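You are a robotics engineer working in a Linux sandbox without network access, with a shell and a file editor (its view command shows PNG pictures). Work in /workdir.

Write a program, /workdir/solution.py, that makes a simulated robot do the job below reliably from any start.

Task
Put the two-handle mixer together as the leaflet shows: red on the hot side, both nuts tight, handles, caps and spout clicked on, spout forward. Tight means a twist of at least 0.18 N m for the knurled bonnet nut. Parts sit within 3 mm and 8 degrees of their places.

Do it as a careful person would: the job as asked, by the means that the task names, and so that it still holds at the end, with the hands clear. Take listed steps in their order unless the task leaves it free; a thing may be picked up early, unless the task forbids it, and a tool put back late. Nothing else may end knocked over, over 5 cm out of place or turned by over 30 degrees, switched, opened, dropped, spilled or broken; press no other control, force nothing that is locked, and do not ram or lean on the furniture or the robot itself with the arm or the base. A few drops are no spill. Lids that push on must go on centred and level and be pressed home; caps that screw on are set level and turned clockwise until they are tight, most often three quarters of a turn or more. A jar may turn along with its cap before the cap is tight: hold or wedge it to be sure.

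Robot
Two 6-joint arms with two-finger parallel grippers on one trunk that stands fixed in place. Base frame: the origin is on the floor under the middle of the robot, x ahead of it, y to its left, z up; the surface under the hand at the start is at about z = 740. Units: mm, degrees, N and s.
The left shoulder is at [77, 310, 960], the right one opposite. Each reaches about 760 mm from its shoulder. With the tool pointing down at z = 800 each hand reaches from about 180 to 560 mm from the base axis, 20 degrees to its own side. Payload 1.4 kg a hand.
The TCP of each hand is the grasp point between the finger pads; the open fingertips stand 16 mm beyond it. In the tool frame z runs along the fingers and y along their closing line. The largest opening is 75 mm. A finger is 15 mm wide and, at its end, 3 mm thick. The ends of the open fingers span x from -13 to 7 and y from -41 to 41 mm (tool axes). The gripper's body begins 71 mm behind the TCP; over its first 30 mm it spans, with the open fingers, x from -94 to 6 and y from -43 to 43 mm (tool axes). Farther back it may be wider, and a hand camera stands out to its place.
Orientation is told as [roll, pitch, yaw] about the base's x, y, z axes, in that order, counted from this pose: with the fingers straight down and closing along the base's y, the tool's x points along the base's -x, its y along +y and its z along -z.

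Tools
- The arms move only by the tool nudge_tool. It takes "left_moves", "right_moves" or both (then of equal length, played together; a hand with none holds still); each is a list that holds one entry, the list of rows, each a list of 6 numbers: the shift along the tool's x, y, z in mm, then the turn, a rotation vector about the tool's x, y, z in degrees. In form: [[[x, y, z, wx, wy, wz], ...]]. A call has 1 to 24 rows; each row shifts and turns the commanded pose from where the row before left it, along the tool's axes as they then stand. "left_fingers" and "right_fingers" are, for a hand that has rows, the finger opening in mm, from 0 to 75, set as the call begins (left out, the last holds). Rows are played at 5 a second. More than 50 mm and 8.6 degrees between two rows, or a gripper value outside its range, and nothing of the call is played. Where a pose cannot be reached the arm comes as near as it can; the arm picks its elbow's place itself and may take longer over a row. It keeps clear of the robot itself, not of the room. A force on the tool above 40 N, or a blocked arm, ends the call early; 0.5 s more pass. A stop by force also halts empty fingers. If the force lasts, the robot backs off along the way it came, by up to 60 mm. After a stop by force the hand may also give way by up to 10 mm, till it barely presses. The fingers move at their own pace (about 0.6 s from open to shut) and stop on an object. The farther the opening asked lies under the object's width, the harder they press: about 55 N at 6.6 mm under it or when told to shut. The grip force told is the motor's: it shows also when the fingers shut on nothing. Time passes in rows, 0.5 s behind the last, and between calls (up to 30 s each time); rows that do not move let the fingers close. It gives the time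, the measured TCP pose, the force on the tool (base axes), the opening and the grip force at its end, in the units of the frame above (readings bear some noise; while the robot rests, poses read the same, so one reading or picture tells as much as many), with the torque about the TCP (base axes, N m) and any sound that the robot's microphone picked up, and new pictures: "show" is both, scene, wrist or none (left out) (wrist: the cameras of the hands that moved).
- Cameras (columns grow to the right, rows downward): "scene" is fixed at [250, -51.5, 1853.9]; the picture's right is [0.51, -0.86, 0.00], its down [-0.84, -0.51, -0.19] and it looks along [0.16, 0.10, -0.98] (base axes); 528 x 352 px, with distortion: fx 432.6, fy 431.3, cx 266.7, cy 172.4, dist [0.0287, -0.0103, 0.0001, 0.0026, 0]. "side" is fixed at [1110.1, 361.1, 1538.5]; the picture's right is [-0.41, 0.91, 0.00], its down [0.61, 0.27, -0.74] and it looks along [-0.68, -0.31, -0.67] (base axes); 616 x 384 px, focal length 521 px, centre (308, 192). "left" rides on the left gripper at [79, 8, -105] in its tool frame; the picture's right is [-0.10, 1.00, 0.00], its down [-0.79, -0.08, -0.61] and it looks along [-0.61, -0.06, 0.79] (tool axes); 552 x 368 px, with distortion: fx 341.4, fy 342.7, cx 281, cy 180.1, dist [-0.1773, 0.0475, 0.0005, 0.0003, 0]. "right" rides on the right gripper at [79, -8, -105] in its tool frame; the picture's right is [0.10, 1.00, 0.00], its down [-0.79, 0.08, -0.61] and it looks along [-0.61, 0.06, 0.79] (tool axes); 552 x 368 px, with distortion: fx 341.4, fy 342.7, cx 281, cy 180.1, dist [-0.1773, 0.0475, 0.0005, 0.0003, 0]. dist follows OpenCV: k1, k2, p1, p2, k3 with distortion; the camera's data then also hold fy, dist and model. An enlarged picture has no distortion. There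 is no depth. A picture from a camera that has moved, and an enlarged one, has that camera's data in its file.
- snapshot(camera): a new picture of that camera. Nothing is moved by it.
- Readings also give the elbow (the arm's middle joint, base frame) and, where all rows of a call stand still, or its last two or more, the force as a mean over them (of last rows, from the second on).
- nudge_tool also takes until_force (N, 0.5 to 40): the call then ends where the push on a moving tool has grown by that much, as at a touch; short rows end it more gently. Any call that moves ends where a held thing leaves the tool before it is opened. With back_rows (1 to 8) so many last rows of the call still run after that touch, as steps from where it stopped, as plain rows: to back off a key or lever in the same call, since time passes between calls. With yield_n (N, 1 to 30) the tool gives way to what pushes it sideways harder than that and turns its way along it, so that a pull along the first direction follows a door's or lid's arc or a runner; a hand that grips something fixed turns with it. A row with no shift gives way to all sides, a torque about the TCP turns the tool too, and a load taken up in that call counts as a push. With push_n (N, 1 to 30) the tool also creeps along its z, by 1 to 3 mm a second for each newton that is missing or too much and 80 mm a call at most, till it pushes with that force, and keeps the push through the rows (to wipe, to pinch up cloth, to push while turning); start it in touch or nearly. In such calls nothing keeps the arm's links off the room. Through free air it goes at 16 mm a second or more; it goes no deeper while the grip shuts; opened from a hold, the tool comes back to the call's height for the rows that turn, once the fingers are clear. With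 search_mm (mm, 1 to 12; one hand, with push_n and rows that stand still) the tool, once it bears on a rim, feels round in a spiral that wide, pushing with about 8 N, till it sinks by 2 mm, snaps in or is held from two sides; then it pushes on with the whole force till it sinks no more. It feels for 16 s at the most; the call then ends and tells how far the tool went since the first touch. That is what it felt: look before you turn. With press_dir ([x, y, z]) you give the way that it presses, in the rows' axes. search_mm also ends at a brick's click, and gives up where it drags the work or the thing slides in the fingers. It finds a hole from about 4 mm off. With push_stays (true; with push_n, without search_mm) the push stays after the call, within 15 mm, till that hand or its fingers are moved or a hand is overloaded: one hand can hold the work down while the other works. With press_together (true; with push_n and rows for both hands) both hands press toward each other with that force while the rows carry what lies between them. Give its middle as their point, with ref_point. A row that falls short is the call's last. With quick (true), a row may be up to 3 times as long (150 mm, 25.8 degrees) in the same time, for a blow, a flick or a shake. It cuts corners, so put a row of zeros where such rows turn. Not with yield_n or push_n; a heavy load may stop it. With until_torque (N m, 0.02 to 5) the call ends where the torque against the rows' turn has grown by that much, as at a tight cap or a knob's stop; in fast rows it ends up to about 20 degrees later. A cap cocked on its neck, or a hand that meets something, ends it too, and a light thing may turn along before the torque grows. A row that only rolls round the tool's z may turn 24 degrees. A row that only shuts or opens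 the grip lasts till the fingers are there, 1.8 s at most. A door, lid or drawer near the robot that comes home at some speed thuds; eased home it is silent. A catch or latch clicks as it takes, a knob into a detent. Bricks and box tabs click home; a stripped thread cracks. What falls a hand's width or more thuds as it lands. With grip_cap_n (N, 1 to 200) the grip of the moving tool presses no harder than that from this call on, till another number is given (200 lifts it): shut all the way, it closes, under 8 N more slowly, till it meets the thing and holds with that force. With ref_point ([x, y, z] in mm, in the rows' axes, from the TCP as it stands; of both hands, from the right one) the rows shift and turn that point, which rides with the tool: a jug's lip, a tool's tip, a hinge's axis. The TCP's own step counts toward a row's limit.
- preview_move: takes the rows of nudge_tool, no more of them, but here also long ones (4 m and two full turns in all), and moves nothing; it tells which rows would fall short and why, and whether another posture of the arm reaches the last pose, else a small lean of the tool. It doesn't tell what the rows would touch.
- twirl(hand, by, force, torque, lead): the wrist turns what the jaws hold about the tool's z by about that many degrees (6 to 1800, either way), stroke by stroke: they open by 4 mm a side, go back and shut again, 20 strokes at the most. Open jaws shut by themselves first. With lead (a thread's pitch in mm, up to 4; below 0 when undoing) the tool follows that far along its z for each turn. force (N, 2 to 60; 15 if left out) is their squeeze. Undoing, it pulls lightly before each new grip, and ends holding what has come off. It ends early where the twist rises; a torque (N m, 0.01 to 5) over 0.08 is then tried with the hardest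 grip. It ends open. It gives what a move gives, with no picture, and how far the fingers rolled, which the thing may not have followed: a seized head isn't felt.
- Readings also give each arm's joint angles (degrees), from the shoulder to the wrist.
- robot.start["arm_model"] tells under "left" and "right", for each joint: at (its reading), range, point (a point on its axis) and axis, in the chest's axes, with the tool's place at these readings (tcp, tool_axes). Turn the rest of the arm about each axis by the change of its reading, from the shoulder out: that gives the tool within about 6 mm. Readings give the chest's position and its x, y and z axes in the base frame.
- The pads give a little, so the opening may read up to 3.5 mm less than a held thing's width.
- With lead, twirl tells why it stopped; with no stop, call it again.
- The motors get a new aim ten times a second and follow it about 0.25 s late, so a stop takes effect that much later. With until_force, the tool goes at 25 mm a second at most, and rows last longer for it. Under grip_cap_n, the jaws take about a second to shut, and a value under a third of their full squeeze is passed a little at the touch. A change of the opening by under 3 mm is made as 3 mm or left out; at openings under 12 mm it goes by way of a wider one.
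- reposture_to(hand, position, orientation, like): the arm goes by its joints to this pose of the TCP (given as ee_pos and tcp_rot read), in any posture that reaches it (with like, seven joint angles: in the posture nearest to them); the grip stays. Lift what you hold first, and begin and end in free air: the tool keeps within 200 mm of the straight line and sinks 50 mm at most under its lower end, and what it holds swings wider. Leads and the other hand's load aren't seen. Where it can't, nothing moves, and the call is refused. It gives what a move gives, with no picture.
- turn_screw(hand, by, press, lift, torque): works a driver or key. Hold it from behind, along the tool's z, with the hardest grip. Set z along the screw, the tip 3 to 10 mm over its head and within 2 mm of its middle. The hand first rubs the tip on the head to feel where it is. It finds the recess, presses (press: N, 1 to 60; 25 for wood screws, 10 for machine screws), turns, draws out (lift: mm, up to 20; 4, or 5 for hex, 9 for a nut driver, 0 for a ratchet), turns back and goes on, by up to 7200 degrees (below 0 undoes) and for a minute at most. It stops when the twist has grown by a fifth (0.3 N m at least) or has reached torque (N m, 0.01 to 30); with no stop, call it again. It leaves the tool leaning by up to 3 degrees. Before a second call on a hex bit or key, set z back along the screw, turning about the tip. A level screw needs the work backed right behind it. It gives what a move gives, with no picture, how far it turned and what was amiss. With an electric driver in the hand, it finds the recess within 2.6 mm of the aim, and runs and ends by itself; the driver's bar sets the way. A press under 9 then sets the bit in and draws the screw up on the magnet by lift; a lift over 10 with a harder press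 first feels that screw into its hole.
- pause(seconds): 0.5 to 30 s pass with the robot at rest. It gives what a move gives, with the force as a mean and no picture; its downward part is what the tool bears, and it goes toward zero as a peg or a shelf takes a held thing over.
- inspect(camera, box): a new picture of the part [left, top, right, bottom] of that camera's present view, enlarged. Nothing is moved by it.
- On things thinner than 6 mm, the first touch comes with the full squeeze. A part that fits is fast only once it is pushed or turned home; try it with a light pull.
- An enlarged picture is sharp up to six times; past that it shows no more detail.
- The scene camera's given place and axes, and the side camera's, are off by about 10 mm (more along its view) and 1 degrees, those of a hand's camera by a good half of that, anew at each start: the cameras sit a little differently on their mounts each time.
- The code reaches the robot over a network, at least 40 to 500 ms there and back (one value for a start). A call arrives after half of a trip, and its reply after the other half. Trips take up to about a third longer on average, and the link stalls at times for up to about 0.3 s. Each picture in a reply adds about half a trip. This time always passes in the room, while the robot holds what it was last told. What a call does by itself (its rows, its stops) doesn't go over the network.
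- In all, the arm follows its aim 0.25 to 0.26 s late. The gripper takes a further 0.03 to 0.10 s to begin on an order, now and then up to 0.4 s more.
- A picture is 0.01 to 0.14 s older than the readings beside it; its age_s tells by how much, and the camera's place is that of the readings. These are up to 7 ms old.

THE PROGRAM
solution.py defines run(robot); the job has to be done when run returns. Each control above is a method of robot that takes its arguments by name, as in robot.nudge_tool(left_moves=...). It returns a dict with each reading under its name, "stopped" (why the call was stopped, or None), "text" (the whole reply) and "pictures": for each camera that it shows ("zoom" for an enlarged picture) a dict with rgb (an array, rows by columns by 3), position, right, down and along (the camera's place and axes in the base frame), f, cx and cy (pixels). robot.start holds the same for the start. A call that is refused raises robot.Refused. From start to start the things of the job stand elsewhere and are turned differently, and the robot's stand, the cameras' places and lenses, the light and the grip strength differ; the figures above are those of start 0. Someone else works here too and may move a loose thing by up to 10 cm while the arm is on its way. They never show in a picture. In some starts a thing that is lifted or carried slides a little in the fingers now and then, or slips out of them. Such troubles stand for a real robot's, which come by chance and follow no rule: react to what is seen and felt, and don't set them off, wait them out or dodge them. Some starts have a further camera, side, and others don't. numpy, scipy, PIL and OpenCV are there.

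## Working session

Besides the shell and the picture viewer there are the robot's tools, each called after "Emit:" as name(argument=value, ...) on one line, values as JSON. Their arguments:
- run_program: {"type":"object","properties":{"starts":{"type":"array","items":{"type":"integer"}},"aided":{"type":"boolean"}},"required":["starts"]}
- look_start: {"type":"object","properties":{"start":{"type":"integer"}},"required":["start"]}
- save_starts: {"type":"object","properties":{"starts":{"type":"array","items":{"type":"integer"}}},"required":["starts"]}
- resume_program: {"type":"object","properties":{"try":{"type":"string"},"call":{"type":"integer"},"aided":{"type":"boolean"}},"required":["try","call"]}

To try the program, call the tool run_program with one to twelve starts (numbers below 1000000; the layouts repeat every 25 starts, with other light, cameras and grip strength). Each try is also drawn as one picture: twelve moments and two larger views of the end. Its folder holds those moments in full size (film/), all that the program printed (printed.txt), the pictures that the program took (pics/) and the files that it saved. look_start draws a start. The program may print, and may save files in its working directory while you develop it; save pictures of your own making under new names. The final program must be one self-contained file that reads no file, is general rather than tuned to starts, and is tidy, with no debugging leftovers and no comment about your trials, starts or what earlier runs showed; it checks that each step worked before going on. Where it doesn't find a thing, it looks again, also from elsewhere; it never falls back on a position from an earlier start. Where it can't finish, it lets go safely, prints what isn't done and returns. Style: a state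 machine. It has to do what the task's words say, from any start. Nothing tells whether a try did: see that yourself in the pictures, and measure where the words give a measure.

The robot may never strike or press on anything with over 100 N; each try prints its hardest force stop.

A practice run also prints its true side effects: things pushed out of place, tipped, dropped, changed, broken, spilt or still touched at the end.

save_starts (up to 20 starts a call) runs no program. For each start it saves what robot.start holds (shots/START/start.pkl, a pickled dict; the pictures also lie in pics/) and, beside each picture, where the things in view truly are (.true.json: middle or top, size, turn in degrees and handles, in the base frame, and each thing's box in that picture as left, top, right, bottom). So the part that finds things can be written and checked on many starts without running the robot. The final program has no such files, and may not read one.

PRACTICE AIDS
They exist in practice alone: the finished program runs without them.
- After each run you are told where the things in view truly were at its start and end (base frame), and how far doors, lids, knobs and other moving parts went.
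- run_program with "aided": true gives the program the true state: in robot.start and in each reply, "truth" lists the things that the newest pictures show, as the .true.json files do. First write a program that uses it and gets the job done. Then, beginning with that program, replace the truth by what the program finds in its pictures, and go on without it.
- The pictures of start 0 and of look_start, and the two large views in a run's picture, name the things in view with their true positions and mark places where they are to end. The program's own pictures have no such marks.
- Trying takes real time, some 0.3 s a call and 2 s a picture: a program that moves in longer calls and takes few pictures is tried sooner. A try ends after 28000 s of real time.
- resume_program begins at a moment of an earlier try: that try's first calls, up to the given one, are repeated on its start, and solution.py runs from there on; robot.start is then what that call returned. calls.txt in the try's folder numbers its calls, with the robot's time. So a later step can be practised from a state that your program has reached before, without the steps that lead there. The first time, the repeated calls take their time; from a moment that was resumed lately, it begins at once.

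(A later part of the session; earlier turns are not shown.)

```bash
cd /workdir && ls && ls src dev && wc -l src/*.py && cat src/a_geometry.py src/b_shapes.py
```

```text
dev
pics
runs
shots
solution.py
src
start0
tmp
dev:
armfit.py
armfit2.py
b.sh
ba.py
base.py
cal0.py
ck.py
dimfit.py
dims.py
e1.py
e2.py
e3.py
e4.py
e5.py
e6.py
e7.py
e8.py
e9.py
find0.py
fingfit.py
kin.py
lg.py
meas.py
mk.sh
off.py
sh.sh
shape.py
spoutfit.py
stiff.py
tail.py
vis0.py
x1.py
x10.py
x11.py
x12.py
x2.py
x3.py
x4.py
x5.py
x6.py
x6b.py
x7.py
x8.py
x9.py

src:
a_geometry.py
b_shapes.py
c_vision.py
d_belief.py
e_arm.py
f_bench.py
g_body.py
h_parts.py
  157 src/a_geometry.py
  233 src/b_shapes.py
  148 src/c_vision.py
  115 src/d_belief.py
  140 src/e_arm.py
  178 src/f_bench.py
  115 src/g_body.py
  254 src/h_parts.py
 1340 total
"""Puts the two-handle mixer together in the order of its leaflet.

The arms are soft and their readings are degrees off, so the work goes by sight: edge models of
the parts are fitted to the pictures, and one Kalman filter holds the arms' errors, the cameras'
mounts and the places of all things. The body is first drawn near and turned to face the robot,
where both hands can work on it from above. Units: mm, degrees, N, N m.
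"""
import math
from dataclasses import dataclass
from functools import cache, cached_property

import cv2
import numpy as np
from scipy.spatial import ConvexHull
from scipy.spatial.transform import Rotation

TABLE = 740.0
SIDES = {"left": 1, "right": -1}


# ---------------------------------------------------------------- geometry

DOWN = np.diag([-1.0, 1.0, -1.0])
UP = np.array([0.0, 0.0, 1.0])


def rot(vector):
    x, y, z = np.radians(vector)
    angle = math.sqrt(x * x + y * y + z * z) + 1e-12
    K = np.array([[0, -z, y], [z, 0, -x], [-y, x, 0]]) / angle
    return np.eye(3) + math.sin(angle) * K + (1 - math.cos(angle)) * K @ K


def rotvec(R):
    return np.degrees(Rotation.from_matrix(R).as_rotvec())


def pose(R, place):
    T = np.eye(4)
    T[:3, :3], T[:3, 3] = R, place
    return T


def shift(x=0.0, y=0.0, z=0.0):
    return pose(np.eye(3), (x, y, z))


def flat(x, y, z, yaw=0.0):
    return pose(rot((0, 0, yaw)), (x, y, z))


def twist(v):
    return pose(rot(v[3:]), v[:3])


def untwist(T):
    return np.r_[T[:3, 3], rotvec(T[:3, :3])]


def inverse(T):
    return pose(T[:3, :3].T, -T[:3, :3].T @ T[:3, 3])


def apply(T, points):
    return np.asarray(points, float) @ T[:3, :3].T + T[:3, 3]


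def length(v):
    return np.linalg.norm(v, axis=-1)


def unit(v):
    return v / np.maximum(length(v)[..., None], 1e-9)


def wrap(angle):
    return (angle + 180) % 360 - 180


def bearing(v):
    return math.degrees(math.atan2(v[1], v[0]))


def tilt(T):
    return math.degrees(math.acos(np.clip(T[2, 2], -1, 1)))


def aim(yaw, lean):
    """A hand's orientation: fingers down, tipped forward by lean, and turned to face yaw."""
    return rot((0, 0, yaw)) @ rot((0, -lean, 0)) @ DOWN


def between(A, B, step, turn):
    """The poses on the straight way from A to B, without A."""
    move = untwist(inverse(A) @ B)
    count = math.ceil(max(length(move[:3]) / step, length(move[3:]) / turn, 1e-6))
    return [A @ twist(move * (i + 1) / count) for i in range(count)]


class Linkage:
    """One arm's joints as its motors read them."""

    REST = np.array([0, 0, 90, 90, 90, 0.0])
    LOW = np.array([-148, -88, 2, -88, 2, -118.0])
    HIGH = np.array([173, 118, 175, 88, 178, 118.0])
    STIFFNESS = np.radians([80, 80, 80, 10, 10, 10])
    MASSES = np.array([1.4, 1.0, 0.45, 0.4, 0.7])

    def __init__(self, side, height):
        self.side = side
        self.foot = np.array([60, 300 * side, height])
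        self.pivots = self.foot + [[0, 0, 0], [20, 0, 0], [20, 0, 264], [265, 0, 324], [265, 0, 250], [265, 0, 250]]
        self.axes = np.array([[0, 0, -side], [0, 1, 0], [0, 1, 0], [0, 1, 0], [side, 0, 0], [0, 0, side]], float)
        self.tool = pose(DOWN, self.foot + [221, 0, 83.7])

    def forward(self, joints):
        """The tool's pose, and each joint's pivot and axis."""
        T, pivots, axes = np.eye(4), [], []
        for pivot, axis, angle in zip(self.pivots, self.axes, joints - self.REST):
            pivots.append(apply(T, pivot))
            axes.append(T[:3, :3] @ axis)
            R = rot(axis * angle)
            T = T @ pose(R, pivot - R @ pivot)
        return T @ self.tool, np.array(pivots), np.array(axes)

    def solve(self, T):
        """The joints for a pose, and by how much (mm or degrees) they stay inside their limits."""
        R = T[:3, :3]
        wrist = T[:3, 3] - 166.3 * R[:, 2] - 44 * R[:, 0] - self.foot
        swing = bearing(wrist)
        local = rot((0, 0, -swing)) @ R
        sway = math.degrees(math.asin(np.clip(local[1, 2], -1, 1)))
        lean = math.degrees(math.atan2(local[0, 2], -local[2, 2]))
        out = math.hypot(*wrist[:2]) - 20 - 74 * math.sin(math.radians(lean))
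        up = wrist[2] + 74 * math.cos(math.radians(lean))
        upper, fore = 264.0, math.hypot(245, 60)
        spare = upper + fore - math.hypot(out, up)
        span = np.clip(math.hypot(out, up), 20, upper + fore - 1e-6)
        elbow = math.degrees(math.acos((span**2 - upper**2 - fore**2) / (2 * upper * fore))) + bearing((245, 60))
        shoulder = 90 - bearing((out, up)) - math.degrees(math.acos((upper**2 + span**2 - fore**2) / (2 * upper * span)))
        roll = bearing(((rot((0, -lean, 0)) @ rot((sway, 0, 0))).T @ local @ DOWN)[:, 0])
        joints = np.array([-self.side * swing, shoulder, elbow, 180 - lean - shoulder - elbow,
                           90 + self.side * sway, self.side * roll])
        return joints, min(spare, (joints - self.LOW).min(), (self.HIGH - joints).min())

    def weight(self, joints):
        """The torque that the arm's own weight puts on each joint."""
        T, pivots, axes = self.forward(joints)
        middles = np.array([pivots[1:3].mean(0), pivots[2:4].mean(0), pivots[3], pivots[4], apply(T, (-40, 0, -100))])
        moments = np.cross(middles - pivots[:, None], -9.81e-3 * self.MASSES[:, None] * UP)
        return (np.einsum("jkc,jc->jk", moments, axes) * np.triu(np.ones((6, 5)), -1)).sum(1)

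    def jacobian(self, joints, point):
        """Joint torques for each unit of force at a point and of torque."""
        _, pivots, axes = self.forward(joints)
        return np.c_[np.cross(axes, point - pivots) / 1000, axes]


# ---------------------------------------------------------------- shapes


def box(low, high):
    return np.array([(x, y, z) for x in (low[0], high[0]) for y in (low[1], high[1]) for z in (low[2], high[2])], float)


def circle(radius, z=0.0, at=(0, 0), count=16):
    angles = np.linspace(0, 2 * np.pi, count, endpoint=False)
    return np.c_[at[0] + radius * np.cos(angles), at[1] + radius * np.sin(angles), np.full(count, z)]


def rounded(x, y, radii, z):
    """The outline of a rectangle of half sizes x and y with round corners."""
    points = []
    for k, ((sx, sy), r) in enumerate(zip(((1, 1), (-1, 1), (-1, -1), (1, -1)), radii)):
        for angle in np.radians(np.linspace(0, 90, 7) + 90 * k):
            points.append((sx * (x - r) + r * math.cos(angle), sy * (y - r) + r * math.sin(angle), z))
    return points + points[:1]


class Shape:
    """A thing's edges, round sides and solids, in its own frame."""

    def __init__(self):
        self.edges = np.zeros((0, 7))    # point, direction, trust
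        self.sides = np.zeros((0, 8))    # point on the axis, axis, radius, slope
        self.solids = []                 # bounding planes, and the profile of a turned solid
        self.faces = []                  # the triangles of the other solids

    def line(self, points, step=2.0, trust=1.0):
        points = np.array(points, float)
        for a, b in zip(points[:-1], points[1:]):
            count = math.ceil(length(b - a) / step - 1e-6)
            u = (np.arange(count)[:, None] + 0.5) / max(count, 1)
            self.edges = np.r_[self.edges, np.c_[a + u * (b - a), np.tile([*unit(b - a), trust], (count, 1))]]
        return self

    def ring(self, radius, z, at=(0, 0), trust=1.0, frame=np.eye(4)):
        count = int(np.clip(radius * 4, 20, 56))
        points, along = circle(radius, z, at, count), np.cross(UP, circle(1, count=count))
        self.edges = np.r_[self.edges, np.c_[apply(frame, points), along @ frame[:3, :3].T, np.full(count, trust)]]
        return self

    def tube(self, a, b, first, last, step=2.0):
        a, b = np.array(a, float), np.array(b, float)
        count = math.ceil(length(b - a) / step)
        u = (np.arange(count)[:, None] + 0.5) / count
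        self.sides = np.r_[self.sides, np.c_[a + u * (b - a), np.tile(unit(b - a), (count, 1)),
                                             first + u * (last - first), np.full(count, (last - first) / length(b - a))]]
        return self

    def hull(self, points, profile=None, pad=0.0):
        hull = ConvexHull(points)
        self.solids.append((np.unique(hull.equations.round(4), axis=0) - (0, 0, 0, pad), profile))
        if profile is None:
            self.faces += list(points[hull.simplices])
        return self

    def turned(self, profile, bore=(0, 0), at=(0, 0), shown=True):
        """A solid of (radius, z) pairs from the bottom up; bore is its hole's radius and floor."""
        profile = np.array(profile, float)
        for (r0, z0), (r1, z1) in zip(profile[:-1], profile[1:]):
            if shown and z1 - z0 > 2.4:
                self.tube((*at, z0), (*at, z1), r0, r1, 1.5 if z1 - z0 < 30 else 3)
        r = profile[:, 0].max()
        return self.hull(box((at[0] - r, at[1] - r, profile[0, 1]), (at[0] + r, at[1] + r, profile[-1, 1])),
                         (np.array(at), profile, bore))

    @cached_property
    def skin(self):
        """Points all over the solids, about 4 mm apart."""
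        points = []
        for a, b, c in self.faces:
            u = np.linspace(0, 1, math.ceil(max(length(b - a), length(c - a), length(c - b)) / 3) + 1)
            u, v = (each[np.add.outer(u, u) < 1.001][:, None] for each in np.meshgrid(u, u))
            points.append(a + u * (b - a) + v * (c - a))
        if points:
            points = np.concatenate(points)
            points = [points[np.unique((points / 5).round(), axis=0, return_index=True)[1]]]
        for at, outer, (bore, _) in (profile for _, profile in self.solids if profile):
            outer = np.r_[outer, [(bore, outer[-1, 1])]]
            for a, b in zip(outer[:-1], outer[1:]):
                for radius, z in np.linspace(a, b, math.ceil(length(b - a) / 4), endpoint=False):
                    points.append(circle(radius, z, at, math.ceil(radius * 1.6)))
        return np.concatenate(points)

    @cached_property
    def ball(self):
        middle = (self.skin.min(0) + self.skin.max(0)) / 2
        return middle, length(self.skin - middle).max()

    def contour(self, eye):
        """Edge points, their directions and trust, with the round sides' outlines as seen from eye."""
        centre, axis, radius, slope = self.sides[:, :3], self.sides[:, 3:6], self.sides[:, 6:7], self.sides[:, 7:]
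        height = ((eye - centre) * axis).sum(1, keepdims=True)
        toward = eye - centre - height * axis
        cos = np.clip((radius + slope * height) / (length(toward)[:, None] + 1e-9), -1, 1)
        toward = unit(toward)
        lines = [self.edges]
        for sign in (1, -1):
            out = cos * toward + sign * np.sqrt(1 - cos * cos) * np.cross(axis, toward)
            lines.append(np.c_[centre + radius * out, unit(axis + slope * out), np.abs(cos) < 0.98])
        lines = np.concatenate(lines)
        return lines[:, :3], lines[:, 3:6], lines[:, 6]

    def hides(self, points, eye, inset=0.35):
        """Which points the solids, shrunk by inset, cover from eye."""
        rays, hidden = eye - points, np.zeros(len(points), bool)
        for planes, profile in self.solids:
            rate = rays @ planes[:, :3].T
            rate[np.abs(rate) < 1e-9] = 1e-9
            cross = -(points @ planes[:, :3].T + planes[:, 3] + inset) / rate
            enter, leave = np.where(rate < 0, cross, 0).max(1).clip(0), np.where(rate > 0, cross, 1).min(1)
            hit = np.nonzero((enter < leave) & ~hidden)[0]
            if profile is not None and len(hit):
                at, outer, (bore, floor) = profile
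                steps = enter[hit, None] + (leave - enter)[hit, None] * np.linspace(0, 1, 40) ** 1.5
                way = points[hit, None] + rays[hit, None] * steps[..., None]
                r, z = length(way[..., :2] - at), way[..., 2]
                wall = np.minimum(*(np.interp(z + d, outer[:, 1], outer[:, 0]) for d in (-inset, inset)))
                hit = hit[((r < wall - inset) & ((r > bore + inset) | (z < floor - inset) | (bore == 0))).any(1)]
            hidden[hit] = True
        return hidden

    def distance(self, points):
        """How far each point lies outside the solids (never more than it truly does)."""
        least = np.full(len(points), np.inf)
        for planes, profile in self.solids:
            if profile is None:
                gap = (points @ planes[:, :3].T + planes[:, 3]).max(1)
            else:
                at, outer, _ = profile
                beside = length(points[:, :2] - at)[:, None] - np.maximum(outer[:-1, 0], outer[1:, 0])
                beyond = np.maximum(points[:, 2:] - outer[1:, 1], outer[:-1, 1] - points[:, 2:])
                gap = (np.hypot(beside.clip(0), beyond.clip(0)) + np.maximum(beside, beyond).clip(None, 0)).min(1)
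            least = np.minimum(least, gap)
        return least


WELLS = {"hot": (-76, 0), "cold": (76, 0)}
GUIDE = (0, 25)
TRAY_FLOOR = 3.7
SOCKETS = {"green": {"hot cartridge": (0, 75), "rod": (70, 75)},
           "teal": {"cold cartridge": (-5, 75), "spout": (65, 75)}}


def body_shape():
    shape = Shape().hull(box((-124.5, -54.5, 0), (124.5, 54.5, 35.5)))
    shape.line(rounded(124.8, 54.6, [0] * 4, 35.3), 8, 0.15)
    shape.line(rounded(105, 29.9, (12, 29.9, 29.9, 12), 49.5), 5, 0.15)
    shape.hull(np.array(rounded(105, 29.5, (12, 29, 29, 12), 38)[::3] + rounded(105, 29.5, (12, 29, 29, 12), 49.5)[::3]))
    for at in WELLS.values():
        x0, x1 = at[0] - 20.1, at[0] + 20.1
        shape.line([(x0, -50.4, 37.6), (x1, -50.4, 37.6), (x1, -35.1, 37.6), (x0, -35.1, 37.6), (x0, -50.4, 37.6)], 4)
        shape.line([(x0, -55.9, 12.9), (x1, -55.9, 12.9), (x1, -55.9, 27.4), (x0, -55.9, 27.4), (x0, -55.9, 12.9)], 5, 0.5)
        shape.turned([(11.8, 51), (11.8, 72), (12.2, 73), (12.2, 85)], (9, 55), at)
        shape.ring(8.5, 84, at).ring(11.3, 86, at).ring(11.8, 51, at, 0.3)
    shape.turned([(14.9, 51), (14.9, 75.5)], (9.5, 55)).ring(9.06, 75.5).ring(14, 76.5).ring(14.9, 51, trust=0.3)
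    return shape.turned([(5, 51), (5, 74)], (3, 55), GUIDE).ring(5, 74, GUIDE)


def tray_shape(colour):
    shape = Shape()
    shape.line(rounded(110, 120, [10] * 4, 0.5), 8, 0.3).line(rounded(109, 119, [9] * 4, 9), 8, 0.3)
    for sign in (-1, 1):
        shape.hull(box((-109, sign * 116, 0), (109, sign * 119.5, 9.5)))
        shape.hull(box((sign * 106, -119, 0), (sign * 109.5, 119, 9.5)))
    for name, at in SOCKETS[colour].items():
        radius, top = {"rod": (5.5, 28), "spout": (12.3, 26)}.get(name, (11.5, 11))
        shape.turned([(radius, TRAY_FLOOR), (radius, top)], (radius - 2.5, TRAY_FLOOR), at, shown=False)
    return shape


def spout_shape():
    shape = Shape().turned([(8.7, 0), (8.7, 23.5), (15, 23.5), (15, 30.7), (11, 33), (8.3, 33), (8.3, 68.3)])
    shape.ring(15, 23.5).ring(15, 30.7)
    frames = [shift(y=-35.7, z=68.3) @ twist((0, 0, 0, angle, 0, 0)) @ shift(y=35.7) for angle in np.linspace(0, 168, 13)]
    for a, b in zip(frames[:-1], frames[1:]):
        shape.tube(a[:3, 3], b[:3, 3], 8.3, 8.3, 4)
    for a, b in zip(frames[:-2:2], frames[2::2]):
        shape.hull(np.r_[apply(a, circle(8, count=8)), apply(b, circle(8, count=8))])
    end = frames[-1]
    shape.tube(apply(end, (0, 0, -1)), apply(end, (0, 0, 12.5)), 10.2, 10.2).ring(10.2, -1, frame=end).ring(10.2, 12.5, frame=end)
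    return shape.hull(apply(end, np.r_[circle(10.2, -1, count=10), circle(10.2, 12.5, count=10)]))


FINGER = ([(6, 0, 16), (6, 2.8, 16), (-5.7, 0, 16), (-5.7, 2, 16), (6, 0, -11), (6, 7.6, -11), (-29, 1, -11)],
          [(6, 0, -11), (6, 7.6, -11), (-29, 1, -11), (6, 2, -75), (6, 28, -75), (6, 28, -58), (-80, 4, -75), (-75, 4, -58)])


@cache
def finger_shape(gap):
    """The fingers as their own camera sees them."""
    shape = Shape()
    for sign in (-1, 1):
        def finger(*points):
            return (np.array(points) + (0, gap / 2, 0)) * (1, sign, 1)
        shape.line(finger((6, 3, 15), (6, 7.6, -11.2), (6, 22.2, -46.4)), 3)
        shape.line(finger((6, 2.4, 16), (6, 0, 16)), 0.6)
        shape.line(finger((5, 0, 16), (-5.7, 0, 16), (-23.8, 0.3, -5), (-50, 2.3, -33)), 2.5)
        shape.hull(finger(*FINGER[0])).hull(finger(*FINGER[1]))
    return shape.hull(box((-94, -43, -101), (6, 43, -68)))


@cache
def hand_shape(gap, side):
    """The room that a hand and its camera need."""
    shape = Shape()
    for sign in (-1, 1):
        for pad, points in zip((0, 2), FINGER):
            shape.hull((np.array(points) + (0, gap / 2, 0)) * (1, sign, 1), pad=pad)
    shape.hull(box((-94, -43, -101), (6, 43, -68)), pad=6).hull(box((-94, -45, -200), (20, 45, -101)), pad=6)
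    return shape.hull(box((20, 8 * side - 15, -130), (100, 8 * side + 15, -95)), pad=6)


SHAPES = {
    "seat": Shape().turned([(8.1, 0), (8.1, 9.3), (7.5, 10)], (3.2, 0)).ring(7.7, 9.7).ring(8.0, 0.5).ring(3.2, 10, trust=0.3),
    "cartridge": Shape().turned([(8.15, 0), (8.15, 23.4), (11.3, 23.4), (11.3, 27.3), (5.6, 27.3), (5.6, 45), (3.85, 45), (3.85, 62)])
    .ring(7.9, 0).ring(8.2, 15.4).ring(8.2, 17.4).ring(11.3, 23.4).ring(11.2, 27.3).ring(5.6, 27.6, trust=0.3).ring(3.85, 45.7).ring(3.1, 62),
    "nut": Shape().turned([(16.2, 0), (16.2, 16.3), (15.8, 17)], (6.5, 0)).ring(15.8, 17).ring(6.5, 17).ring(16.2, 0, trust=0.3),
    "bell": Shape().turned([(25, 0), (21.2, 45.4), (18.3, 49)], (6.6, 0)).ring(18.3, 49).ring(6.6, 49).ring(21.2, 45.4, trust=0.3)
    .ring(25, 0, trust=0.3),
    "handle": Shape().turned([(8, 0), (8, 8), (21.7, 8), (21.7, 17.4), (20.5, 17.4), (20.5, 24.2), (21.7, 24.2), (21.7, 30), (21.4, 31)],
                             (8.4, 23.4)).ring(21.4, 31).ring(9.5, 31).ring(8.4, 23.4).ring(20.5, 17.4).ring(21.7, 24.2, trust=0.3)
    .ring(21.7, 8, trust=0.3),
    "cap": Shape().turned([(8.2, 0), (8.2, 7), (11, 7), (11, 14.5), (9.5, 16)]).ring(11, 7).ring(11, 14.5).ring(9.5, 16, trust=0.3)
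    .ring(8.2, 0.5, trust=0.3),
    "spout": spout_shape(),
    "rod": Shape().turned([(2.36, 0), (2.36, 85.3), (6.5, 85.3), (6.5, 98.4), (5, 100)]).ring(6.5, 85.3).ring(6.5, 98.4).ring(5, 100),
}
```

```bash
cd /workdir && cat src/c_vision.py src/d_belief.py
```

```text
# ---------------------------------------------------------------- fitting shapes to pictures


def sample(image, pixels):
    pixels = pixels.astype(np.float32)
    return cv2.remap(image, pixels[..., 0], pixels[..., 1], cv2.INTER_LINEAR)


class Picture:
    def __init__(self, data, camera):
        self.camera = camera
        self.image = cv2.GaussianBlur(np.asarray(data["rgb"], np.float32), (0, 0), 0.7)
        self.size = np.array(self.image.shape[1::-1])
        self.focal = np.array([data["f"], data.get("fy", data["f"])])
        self.centre = np.array([data["cx"], data["cy"]])
        self.lens = np.array(data.get("dist", np.zeros(5)), float)
        self.grains = {}

    def project(self, points):
        """The pixels of points given in the camera's frame."""
        ray = points[..., :2] / np.maximum(points[..., 2:], 1.0)
        ray = ray / np.maximum(1, length(ray)[..., None] / 1.5)
        x, y = ray[..., 0], ray[..., 1]
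        r2, (k1, k2, p1, p2, _) = x * x + y * y, self.lens
        scale = 1 + k1 * r2 + k2 * r2 * r2
        bent = np.stack([x * scale + 2 * p1 * x * y + p2 * (r2 + 2 * x * x),
                         y * scale + p1 * (r2 + 2 * y * y) + 2 * p2 * x * y], -1)
        return bent * self.focal + self.centre

    def shows(self, points, border=3):
        pixels = self.project(points)
        return (points[..., 2] > 20) & (pixels > border).all(-1) & (pixels < self.size - 1 - border).all(-1)

    def grain(self, blur):
        """The way the edges run at each pixel, as cosine and sine of twice their angle."""
        if not self.grains:
            gx, gy = (cv2.Sobel(self.image, cv2.CV_32F, *order, scale=1 / 8) for order in ((1, 0), (0, 1)))
            xx, yy, xy = (gx * gx).sum(2), (gy * gy).sum(2), (gx * gy).sum(2)
            peak = cv2.dilate(xx + yy, np.ones((3, 3))) + 25
            self.grains[0] = np.dstack([(xx - yy) / peak, 2 * xy / peak])
        if blur not in self.grains:
            self.grains[blur] = cv2.GaussianBlur(self.grains[0], (0, 0), blur) * math.hypot(1, blur)
        return self.grains[blur]


class Outline:
    """What a picture should show of a shape at pose T (in the camera's frame), behind the blockers."""

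    def __init__(self, picture, shape, T, blockers):
        eye = inverse(T)[:3, 3]
        points, along, trust = shape.contour(eye)
        seen = picture.shows(apply(T, points)) & (trust > 0)
        seen[seen] = ~shape.hides(points[seen], eye)
        for other, place in blockers:
            back = inverse(place)
            seen[seen] = ~other.hides(apply(back @ T, points[seen]), back[:3, 3], -0.4)
        self.points, self.trust = points[seen], trust[seen]
        spots = apply(T, self.points)
        self.pixels = picture.project(spots)
        way = unit(picture.project(apply(T, self.points + 0.1 * along[seen])) - self.pixels)
        self.normals = np.c_[-way[:, 1], way[:, 0]]
        self.grain = np.c_[self.normals[:, 0] ** 2 - self.normals[:, 1] ** 2, 2 * self.normals.prod(1)]
        motions = np.concatenate([np.tile(np.eye(3), (len(spots), 1, 1)), np.radians(np.cross(np.eye(3), self.points[:, None]))], 1)
        self.flow = (picture.project(spots[:, None] + 0.01 * motions @ T[:3, :3].T) - self.pixels[:, None]) * 100
        self.enough = len(spots) >= 14

    def agreement(self, picture):
        return float((sample(picture.grain(0), self.pixels[None])[0] * self.grain).sum(1).mean()) if self.enough else 0.0


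@dataclass
class Fit:
    T: np.ndarray          # the thing in the camera's frame
    weight: np.ndarray     # how firmly the edges fix each small motion of it
    pull: np.ndarray       # which way they would still draw it
    score: float

    def doubt(self, shape):
        """The errors that tenths of a millimetre in the shape's sizes cause: in distance and in tilt toward the camera."""
        middle, radius = shape.ball
        sight = middle - inverse(self.T)[:3, 3]
        axes = np.linalg.svd(sight[None])[2][1:] * 0.6 / radius
        errors = np.r_[[[*(0.2 * sight / radius), 0, 0, 0]], np.c_[np.cross(middle, axes), np.degrees(axes)]]
        return errors.T @ errors + np.eye(6) * 0.08**2


def refine(picture, shape, T, expected, firmness, blockers):
    """Draws a pose onto the nearest edges, held by the expected pose."""
    for reach in (3, 2, 2):
        outline = Outline(picture, shape, T, blockers)
        if not outline.enough:
            return Fit(T, np.zeros((6, 6)), np.zeros(6), 0.0)
        steps = np.arange(-reach - 1, reach + 1.1, 0.5)
        colours = sample(picture.image, outline.pixels[:, None] + outline.normals[:, None] * steps[:, None])
        change = length(colours[:, 2:] - colours[:, :-2])
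        before, here, after = change[:, :-2], change[:, 1:-1], change[:, 2:]
        offsets = steps[2:-2] + 0.25 * (before - after) / np.minimum(before - 2 * here + after, -1e-3)
        strength = ((here >= before) & (here > after)) * here**3 / (here**2 + 64) / (here.max(1, keepdims=True) + 1e-3)
        A = np.einsum("nkc,nc->nk", outline.flow, outline.normals)
        move, rows, home = np.zeros(6), np.arange(len(A)), untwist(inverse(T) @ expected)
        for width in (0.6 * reach, 0.4 * reach, 0.3 * reach, 0.5):
            weights = strength / (1 + ((offsets - (A @ move)[:, None]) / width) ** 2) ** 2
            best = weights.argmax(1)
            weights = weights[rows, best] * outline.trust
            weight, pull = A.T @ (A * weights[:, None]), A.T @ (weights * offsets[rows, best])
            move = np.linalg.solve(weight + firmness, pull + firmness @ home)
        T = T @ twist(move)
    return Fit(T, weight, pull - weight @ move, Outline(picture, shape, T, blockers).agreement(picture))


def locate(picture, shape, expected, spread, blockers=(), count=1200):
    """The pose that best explains the picture's edges, searched within the covariance spread."""
    outline = Outline(picture, shape, expected, blockers)
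    if not outline.enough:
        return Fit(expected, np.zeros((6, 6)), np.zeros(6), 0.0)
    rng, firmness = np.random.default_rng(0), np.linalg.inv(spread)
    some = rng.permutation(len(outline.points))[:220]
    points, grain = outline.points[some].astype(np.float32), outline.grain[some].astype(np.float32)
    root = np.linalg.cholesky(spread)
    flow = np.swapaxes(outline.flow[some], 1, 2).reshape(-1, 6) @ root
    values, axes = np.linalg.eigh(flow.T @ flow / len(some))
    pixels, root = np.sqrt(np.maximum(values, 1e-9)), root @ axes
    guesses, span = np.r_[np.zeros((1, 6)), rng.normal(size=(count, 6)) * 1.2], pixels.max() / 4
    while True:
        moves = guesses @ root.T
        turns = expected[:3, :3] @ Rotation.from_rotvec(np.radians(moves[:, 3:])).as_matrix()
        spots = points @ np.swapaxes(turns, 1, 2).astype(np.float32) + apply(expected, moves[:, :3])[:, None].astype(np.float32)
        blur = max(b for b in (0, 1, 2, 3, 4, 6) if b <= span * 0.8)
        scores = (sample(picture.grain(blur), picture.project(spots)) * grain).sum(2).mean(1) - 0.004 * (guesses**2).sum(1)
        best = []
        for i in np.argsort(-scores)[:300]:
            if len(best) < 24 and (not best or length((guesses[best] - guesses[i]) * pixels).min() > max(span * 0.7, 1.5)):
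                best.append(i)
        guesses = guesses[best]
        if span < 1:
            break
        parents = guesses[(rng.random(count) ** 2 * len(best)).astype(int)]
        guesses = np.r_[guesses, parents + rng.normal(size=(count, 6)) * np.minimum(span / pixels, 0.6)]
        span *= 0.6

    def worth(fit):
        off = untwist(inverse(expected) @ fit.T)
        return fit.score - 0.004 * off @ firmness @ off

    starts = [expected] + [expected @ twist(root @ guess) for guess in guesses[:3]]
    return max((refine(picture, shape, T, expected, firmness, blockers) for T in starts), key=worth)


# ---------------------------------------------------------------- what is known, and how well


class Belief:
    """A Kalman filter over the small errors of all frames."""

    def __init__(self):
        self.mean, self.cov = np.zeros(0), np.zeros((0, 0))

    def add(self, sigmas):
        slots = np.arange(len(sigmas)) + len(self.mean)
        self.mean, self.cov = np.r_[self.mean, np.zeros(len(sigmas))], np.pad(self.cov, (0, len(sigmas)))
        self.loosen(slots, sigmas)
        return slots

    def loosen(self, slots, sigmas):
        self.cov[slots, slots] += np.square(sigmas)

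    def fade(self, slots, keep, sigmas):
        """Lets errors be partly forgotten and drawn anew."""
        self.mean[slots] *= keep
        self.cov[slots] *= np.reshape(keep, (-1, 1))
        self.cov[:, slots] *= keep
        self.loosen(slots, np.sqrt(1 - np.square(keep)) * sigmas)

    def relation(self, a, b, state=None):
        """Frame b as seen from frame a (None: the room), and how that changes with the state."""
        state = self.mean if state is None else state
        A, B = np.eye(4) if a is None else a.at(state), b.at(state)
        T = inverse(A) @ B
        slope = np.zeros((6, len(state)))
        of_a, of_b = set() if a is None else a.depends(), b.depends()
        for slot in of_a ^ of_b:
            nudged = state.copy()
            nudged[slot] += 0.01
            D = inverse(T) @ (inverse(a.at(nudged)) @ B if slot in of_a else inverse(A) @ b.at(nudged))
            slope[:, slot] = np.r_[D[:3, 3], np.degrees([D[2, 1] - D[1, 2], D[0, 2] - D[2, 0], D[1, 0] - D[0, 1]]) / 2] * 100
        return T, slope

    def spread(self, a, b):
        T, slope = self.relation(a, b)
        return T, slope @ self.cov @ slope.T

    def surprise(self, a, b, fit, doubt):
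        """The squared distance, in standard deviations, of a fit from what was believed."""
        T, spread = self.spread(a, b)
        spread = spread + doubt
        pull = fit.pull - fit.weight @ untwist(inverse(fit.T) @ T)
        move = np.linalg.solve(fit.weight + np.linalg.inv(spread), pull)
        return float(move @ np.linalg.solve(spread, move))

    def update(self, a, b, fit, doubt):
        soften = np.linalg.inv(np.eye(6) + fit.weight @ doubt)
        weight, pull, state = soften @ fit.weight, soften @ fit.pull, self.mean
        for _ in range(4):
            T, slope = self.relation(a, b, state)
            off = untwist(inverse(fit.T) @ T) - slope @ (state - self.mean)
            gain = self.cov @ slope.T @ np.linalg.inv(np.eye(6) + weight @ slope @ self.cov @ slope.T)
            last, state = state, self.mean + gain @ (pull - weight @ off)
            if np.abs(state - last).max() < 0.5:
                break
        self.mean = state
        self.cov = self.cov - gain @ weight @ slope @ self.cov
        self.cov = (self.cov + self.cov.T) / 2


class Frame:
    """A pose that rides on a parent frame (None: the room), with six errors in the belief."""

    def __init__(self, belief, parent, base, sigmas):
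        self.belief, self.parent, self.base = belief, parent, base
        self.slots = belief.add(sigmas)

    def at(self, state):
        local = self.base @ twist(state[self.slots])
        return local if self.parent is None else self.parent.at(state) @ local

    def depends(self):
        return set(self.slots) | (set() if self.parent is None else self.parent.depends())

    @property
    def T(self):
        return self.at(self.belief.mean)

    @property
    def local(self):
        return self.base @ twist(self.belief.mean[self.slots])

    def put(self, parent, base, sigmas):
        """Forgets the old pose."""
        self.parent, self.base = parent, base
        self.belief.fade(self.slots, np.zeros(6), sigmas)

    def loosen(self, sigmas):
        self.belief.loosen(self.slots, sigmas)

    def hand_over(self, parent, sigmas):
        """Makes the frame ride on another parent from where it is now."""
        belief = self.belief
        self.base, slope = belief.relation(parent, self)
        change = np.eye(len(belief.mean))
        change[self.slots] = slope
        self.parent, belief.mean[self.slots], belief.cov = parent, 0, change @ belief.cov @ change.T
        self.loosen(sigmas)


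class Thing(Frame):
    def __init__(self, belief, name, shape, base, sigmas):
        super().__init__(belief, None, base, sigmas)
        self.name, self.shape = name, shape

    @property
    def skin(self):
        return apply(self.T, self.shape.skin)
```

```bash
cd /workdir && cat src/e_arm.py src/f_bench.py
```

```text
# ---------------------------------------------------------------- the robot


class Link:
    """Calls the robot and keeps its latest readings."""

    def __init__(self, robot):
        self.robot, self.readings, self.arms, self.heard = robot, dict(robot.start), [], ""

    def __call__(self, tool, **arguments):
        reply = getattr(self.robot, tool)(**arguments)
        self.readings.update(reply)
        self.heard += f" {reply['heard']}" if reply.get("heard") else ""
        for arm in self.arms:
            arm.read()
        return reply


def camera_pose(data):
    U, _, V = np.linalg.svd(np.c_[data["right"], data["down"], data["along"]])
    return pose(U @ V, data["position"])


class Arm:
    """An arm that is told true poses; the belief turns them into what its motors must read."""

    SAG = np.array([0, 0.05, 0.18, 0.45, 1.1, 0])         # degrees for each N m
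    PLAY = np.array([0.04, 0.06, 0.08, 0.2, 0.2, 0.3])

    def __init__(self, link, belief, name):
        self.link, self.belief, self.name, self.side = link, belief, name, SIDES[name]
        self.linkage = Linkage(self.side, link.readings["chest position"][2])
        self.offsets = belief.add([1, 1, 1, 2, 2, 3])
        self.sag = belief.add([0, 0.04, 0.1, 0.25, 0.4, 0])
        self.stand = belief.add([8, 8, 6])
        self.play = belief.add(self.PLAY)
        self.joints, self.lag = None, np.zeros(6)
        self.read()
        self.command = self.reading
        mount = inverse(self.reading) @ camera_pose(link.readings["pictures"][name])
        self.camera = Frame(belief, self, mount, [5.5, 5.5, 5.5, 0.4, 0.4, 0.4])
        self.first_picture = Picture(link.readings["pictures"][name], self.camera)
        link.arms.append(self)

    def value(self, key):
        return np.array(self.link.readings[f"{self.name}_{key}"], float)

    def read(self):
        self.reading = pose(Rotation.from_euler("xyz", self.value("tcp_rot"), degrees=True).as_matrix() @ DOWN, self.value("ee_pos"))
        joints = self.linkage.solve(self.reading)[0]
        if self.joints is not None:
            self.belief.fade(self.play, np.exp(-np.abs(joints - self.joints).max() / 25) * np.ones(6), self.PLAY)
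        self.joints, self.load = joints, self.linkage.weight(joints)
        self.gap = float(self.value("finger_gap"))

    def bend(self, state, load):
        return state[self.offsets] + state[self.play] + (self.SAG + state[self.sag]) * load

    def at(self, state):
        return shift(*state[self.stand]) @ self.linkage.forward(self.joints + self.bend(state, self.load))[0]

    def depends(self):
        return {*self.offsets, *self.sag[1:5], *self.stand, *self.play}

    @property
    def T(self):
        return self.at(self.belief.mean)

    def joints_for(self, T):
        joints = self.linkage.solve(shift(*-self.belief.mean[self.stand]) @ T)[0]
        return joints - self.bend(self.belief.mean, self.linkage.weight(joints))

    def room(self, T):
        """By how much a true pose stays within reach."""
        joints, room = self.linkage.solve(shift(*-self.belief.mean[self.stand]) @ T)
        joints = joints - self.belief.mean[self.offsets]
        return min(room, (joints - Linkage.LOW).min(), (Linkage.HIGH - joints).min())

    def facing(self, place):
        return bearing(np.asarray(place)[:2] - self.linkage.foot[:2])

    def command_for(self, T, push=None, point=None):
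        """The command under which the hand stays at T while it exerts push (force, torque) at point."""
        joints = self.joints_for(T) + self.lag
        if push is not None:
            joints = joints + self.linkage.jacobian(joints, T[:3, 3] if point is None else point) @ push / Linkage.STIFFNESS
        return self.linkage.forward(joints)[0]

    def drive(self, commands, fingers=None, show=None, **options):
        """Plays commands, one a row. Gives the last reply; its "stopped" tells of any early end."""
        for first in range(0, len(commands), 24):
            chunk = commands[first:first + 24]
            rows = [untwist(inverse(a) @ b).round(4).tolist() for a, b in zip([self.command] + chunk, chunk)]
            arguments = {f"{self.name}_moves": [rows], **options}
            if fingers is not None:
                arguments[f"{self.name}_fingers"] = float(np.clip(fingers, 0, 75))
            if show and first + 24 >= len(commands):
                arguments["show"] = show
            reply = self.link("nudge_tool", **arguments)
            self.command = chunk[-1]
            if not reply["stopped"] and "out of reach" in reply["text"]:
                reply["stopped"] = "out of reach"
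            if reply["stopped"]:
                self.command, self.lag = self.reading, np.zeros(6)
                break
        return reply

    def move(self, *targets, step=25, turn=8, rest=0, push=None, point=None, **options):
        """Goes straight from pose to pose."""
        commands = [self.command]
        for T in targets:
            commands += between(commands[-1], self.command_for(T, push, point), step, turn)
            commands.append(commands[-1])
        return self.drive(commands[1:-1] + [commands[-1]] * rest, **options)

    def stay(self, rows=3, **options):
        return self.drive([self.command] * rows, **options)

    def miss(self, T, point=(0, 0, 0)):
        """How far a point of the hand lies from where the pose T would put it."""
        return apply(self.T, point) - apply(T, point)

    def trim(self, T, point, gain):
        """Works off a small sideways miss with the wrist, which sticks less than the big joints."""
        levers = 1000 * self.linkage.jacobian(self.joints, apply(self.reading, point))[3:5, :2]
        self.lag[3:5] -= gain * np.degrees(np.linalg.solve(levers.T, self.miss(T, point)[:2])).clip(-0.8, 0.8)

    def settle(self, T, point, across=0.5, upright=1.5, tries=8):
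        """Works against the joints' friction till a point of the hand is where the pose T puts it."""
        for count in range(tries + 1):
            miss = self.miss(T, point)
            if length(miss[:2]) < across and abs(miss[2]) < upright or count == tries:
                dbg('settle', count, miss.round(1), self.lag.round(1))
                return miss
            if length(miss[:2]) < 3 and abs(miss[2]) < upright:
                self.trim(T, point, 0.9)
            else:
                self.lag = np.clip(self.lag + 0.7 * (self.joints_for(T) - self.joints), -2.5, 2.5)
            self.move(T, step=3, rest=1)

# ---------------------------------------------------------------- the bench: looking and finding ways


class Trouble(Exception):
    """A step that did not work."""


STANDING = np.array([1, 1, 0, 0, 0, 0.0])
TIP = np.array([0, 0, 16.0])
LEAFLET = Shape().hull(box((700, -450, TABLE), (900, 450, TABLE + 260)))


class Bench:
    """The arms, the things on the table, and how to look at them and move between them."""

    def __init__(self, robot):
        self.link, self.belief = Link(robot), Belief()
        self.arms = {name: Arm(self.link, self.belief, name) for name in SIDES}
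        self.scene = Frame(self.belief, None, camera_pose(robot.start["pictures"]["scene"]), [10, 10, 15, 1, 1, 1])
        self.things = {}

    def add(self, name, shape, T, sigmas):
        self.things[name] = Thing(self.belief, name, shape, T, sigmas)
        return self.things[name]

    # looking

    def picture(self, arm, reply=None):
        if not reply or arm.name not in reply.get("pictures", {}):
            reply = self.link("snapshot", camera=arm.name)
        return Picture(reply["pictures"][arm.name], arm.camera)

    def close_up(self, arm, points, margin=25):
        """An enlarged picture of what a hand's camera shows round some points of the room."""
        whole = arm.first_picture
        pixels = whole.project(apply(inverse(arm.camera.T), points))
        size = whole.size * np.clip(((np.ptp(pixels, axis=0) + 2 * margin) / whole.size).max(), 0.17, 0.9)
        corner = np.clip((pixels.min(0) + pixels.max(0) - size) / 2, 0, whole.size - size)
        reply = self.link("inspect", camera=arm.name, box=[int(v) for v in (*corner, *(corner + size))])
        return Picture(reply["pictures"]["zoom"], arm.camera)

    def blockers(self, picture, thing, T):
        """The things that may stand between a picture's camera and a thing."""
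        back, found = inverse(picture.camera.T), []
        middle, radius = thing.shape.ball
        middle = apply(T, middle)
        for other in self.things.values():
            place = back @ other.T
            centre, size = other.shape.ball
            centre = apply(place, centre)
            along = np.clip(centre @ middle / (middle @ middle), 0, 1)
            if other is not thing and length(centre - along * middle) < size + radius:
                found.append((other.shape, place))
        return found + [(finger_shape(round(arm.gap, 1)), back @ arm.T) for arm in self.arms.values()]

    def see(self, picture, thing, loose=None, least=0.3):
        """Fits a thing to a picture and learns from it. With loose, it may have moved by so much."""
        T, spread = self.belief.spread(picture.camera, thing)
        spread = 1.5 * spread + np.diag(np.square([0.3] * 6 if loose is None else np.maximum(loose, 0.3)))
        fit = locate(picture, thing.shape, T, spread, self.blockers(picture, thing, T))
        if fit.score < least:
            return False
        doubt = fit.doubt(thing.shape)
        if self.belief.surprise(picture.camera, thing, fit, doubt) > 22:
            if loose is None:
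                return False
            thing.loosen(loose)
        self.belief.update(picture.camera, thing, fit, doubt)
        return True

    def see_fingers(self, arm, picture):
        T, spread = self.belief.spread(arm.camera, arm)
        fit = locate(picture, finger_shape(arm.gap), T, spread + np.eye(6) * 0.05)
        if fit.score > 0.45:
            self.belief.update(arm.camera, arm, fit, np.eye(6) * 0.08**2)
        return fit.score > 0.45

    # finding ways

    def clearance(self, arm, poses, gap=None, ignore=(), floor=True, load=None):
        """For each pose, how near the hand, and what it carries, would come to anything (30 at most)."""
        hand = hand_shape(round(arm.gap if gap is None else gap), arm.side)
        corners = np.concatenate(hand.faces)
        if load is not None:
            corners = np.r_[corners, apply(load.local, load.shape.skin[::3])]
        low, high = corners.min(0) - 30, corners.max(0) + 30
        points = [thing.skin for thing in self.things.values() if thing not in ignore and thing.parent is not arm]
        if self.other(arm) not in ignore:
            points.append(apply(self.other(arm).T, hand_shape(75, -arm.side).skin[::3]))
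        points = np.concatenate(points)
        least = []
        for T in poses:
            near, placed = apply(inverse(T), points), apply(T, corners)
            near = near[((near > low) & (near < high)).all(1)]
            gaps = [hand.distance(near), LEAFLET.distance(placed), placed[:, 2] - TABLE if floor else [], [30]]
            if load is not None:
                near = apply(inverse(load.local), near)
                middle, radius = load.shape.ball
                gaps.append(load.shape.distance(near[length(near - middle) < radius + 30]))
            least.append(np.concatenate(gaps).min())
        return np.array(least)

    def carried(self, arm):
        return next((thing for thing in self.things.values() if thing.parent is arm), None)

    def route(self, arm, goal, gap=None):
        """The corners of a clear way to the goal that stays within reach."""
        start, load, best = arm.T, self.carried(arm), (-np.inf, None)

        def raised(T, height):
            T = shift(z=max(height - T[2, 3], 0)) @ T
            for _ in range(30):
                if arm.room(T) > 8:
                    break
                T = shift(*(5 * unit(arm.linkage.foot[:2] - T[:2, 3]))) @ T
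            return T

        ends = self.clearance(arm, [start, goal], gap, load=load)
        low = min(start[2, 3], goal[2, 3])
        for rise in (0, 25, 50, 80, 110, 150, 190, 230):
            corners = [raised(start, low + rise), raised(goal, low + rise), goal] if rise else [goal]
            way = [T for a, b in zip([start] + corners, corners) for T in between(a, b, 10, 6)]
            from_ends = np.array([[length(untwist(inverse(T) @ end)) for end in (start, goal)] for T in way])
            wanted = np.minimum(18, (ends - 1 + 0.25 * from_ends).min(1))
            reach = min(arm.room(T) for T in way[::2]) - min(4, arm.room(start) - 1)
            worth = min((self.clearance(arm, way, gap, load=load) - wanted).min(), reach)
            if worth > best[0]:
                best = worth, corners
            if worth >= 0:
                break
        if best[0] < -10:
            raise Trouble(f"the {arm.name} hand finds no clear way")
        corners = best[1]
        return [T for before, T in zip([start] + corners, corners) if T is goal or length(untwist(inverse(before) @ T)) > 1]

    def travel(self, arm, goal, fingers=None, **options):
        arm.lag = np.zeros(6)
        reply = arm.move(*self.route(arm, goal, max(arm.gap, fingers or 0)), fingers=fingers, **options)
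        if reply["stopped"]:
            raise Trouble(f"the {arm.name} hand was stopped on its way")
        return reply

    def park(self, arm):
        home = pose(aim(20 * arm.side, 0), (240, 450 * arm.side, TABLE + 235))
        if length(arm.T[:3, 3] - home[:3, 3]) > 45:
            self.travel(arm, home, step=40)

    def other(self, arm):
        return next(other for other in self.arms.values() if other is not arm)

    def watch(self, arm, target):
        """Sets a free hand's camera to look at a point from its own side of the table; gives the picture."""
        choices = [(yaw * arm.side, lean, 400) for lean in (40, 30) for yaw in (-70, -80, -60, -90, -50)]
        return self.view(arm, target, [(yaw - arm.facing(target), lean, distance) for yaw, lean, distance in choices], 75)

    def viewpoint(self, arm, target, yaw, lean, distance):
        """The hand's pose from which its camera sees a point, a little in front of the fingers."""
        R, mount = aim(yaw, lean), arm.camera.local
        return pose(R, target - R @ apply(mount, distance * unit(np.array([0, -0.17, 1]))))

    def view(self, arm, target, choices, fingers=None):
        """Goes to the first free viewpoint of the choices (yaw from the arm's own, lean, distance); gives its picture."""
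        for yaw, lean, distance in choices:
            T = self.viewpoint(arm, target, arm.facing(target) + yaw, lean, distance)
            if arm.room(T) > 12 and self.clearance(arm, [T], fingers)[0] > 25:
                return self.picture(arm, self.travel(arm, T, fingers, step=35, rest=2, show="wrist"))
        return None

    def close_in(self, arm, thing, hold, gap, back=45):
        """Brings the open fingers round a thing; hold() gives their pose from what is known of it."""
        reply = self.travel(arm, hold() @ shift(z=-back), gap, rest=2, show="wrist")
        if not self.see(self.picture(arm, reply), thing, 8 * STANDING):
            raise Trouble(f"the {thing.name} is not where it was")
        for depth in (-back + 10, -12, 0):
            T = hold() @ shift(z=depth)
            if arm.move(T, step=6, rest=1)["stopped"] or length(arm.settle(T, TIP, 1.3, 1.5, 4)) > 6:
                raise Trouble(f"the fingers do not get round the {thing.name}")
```

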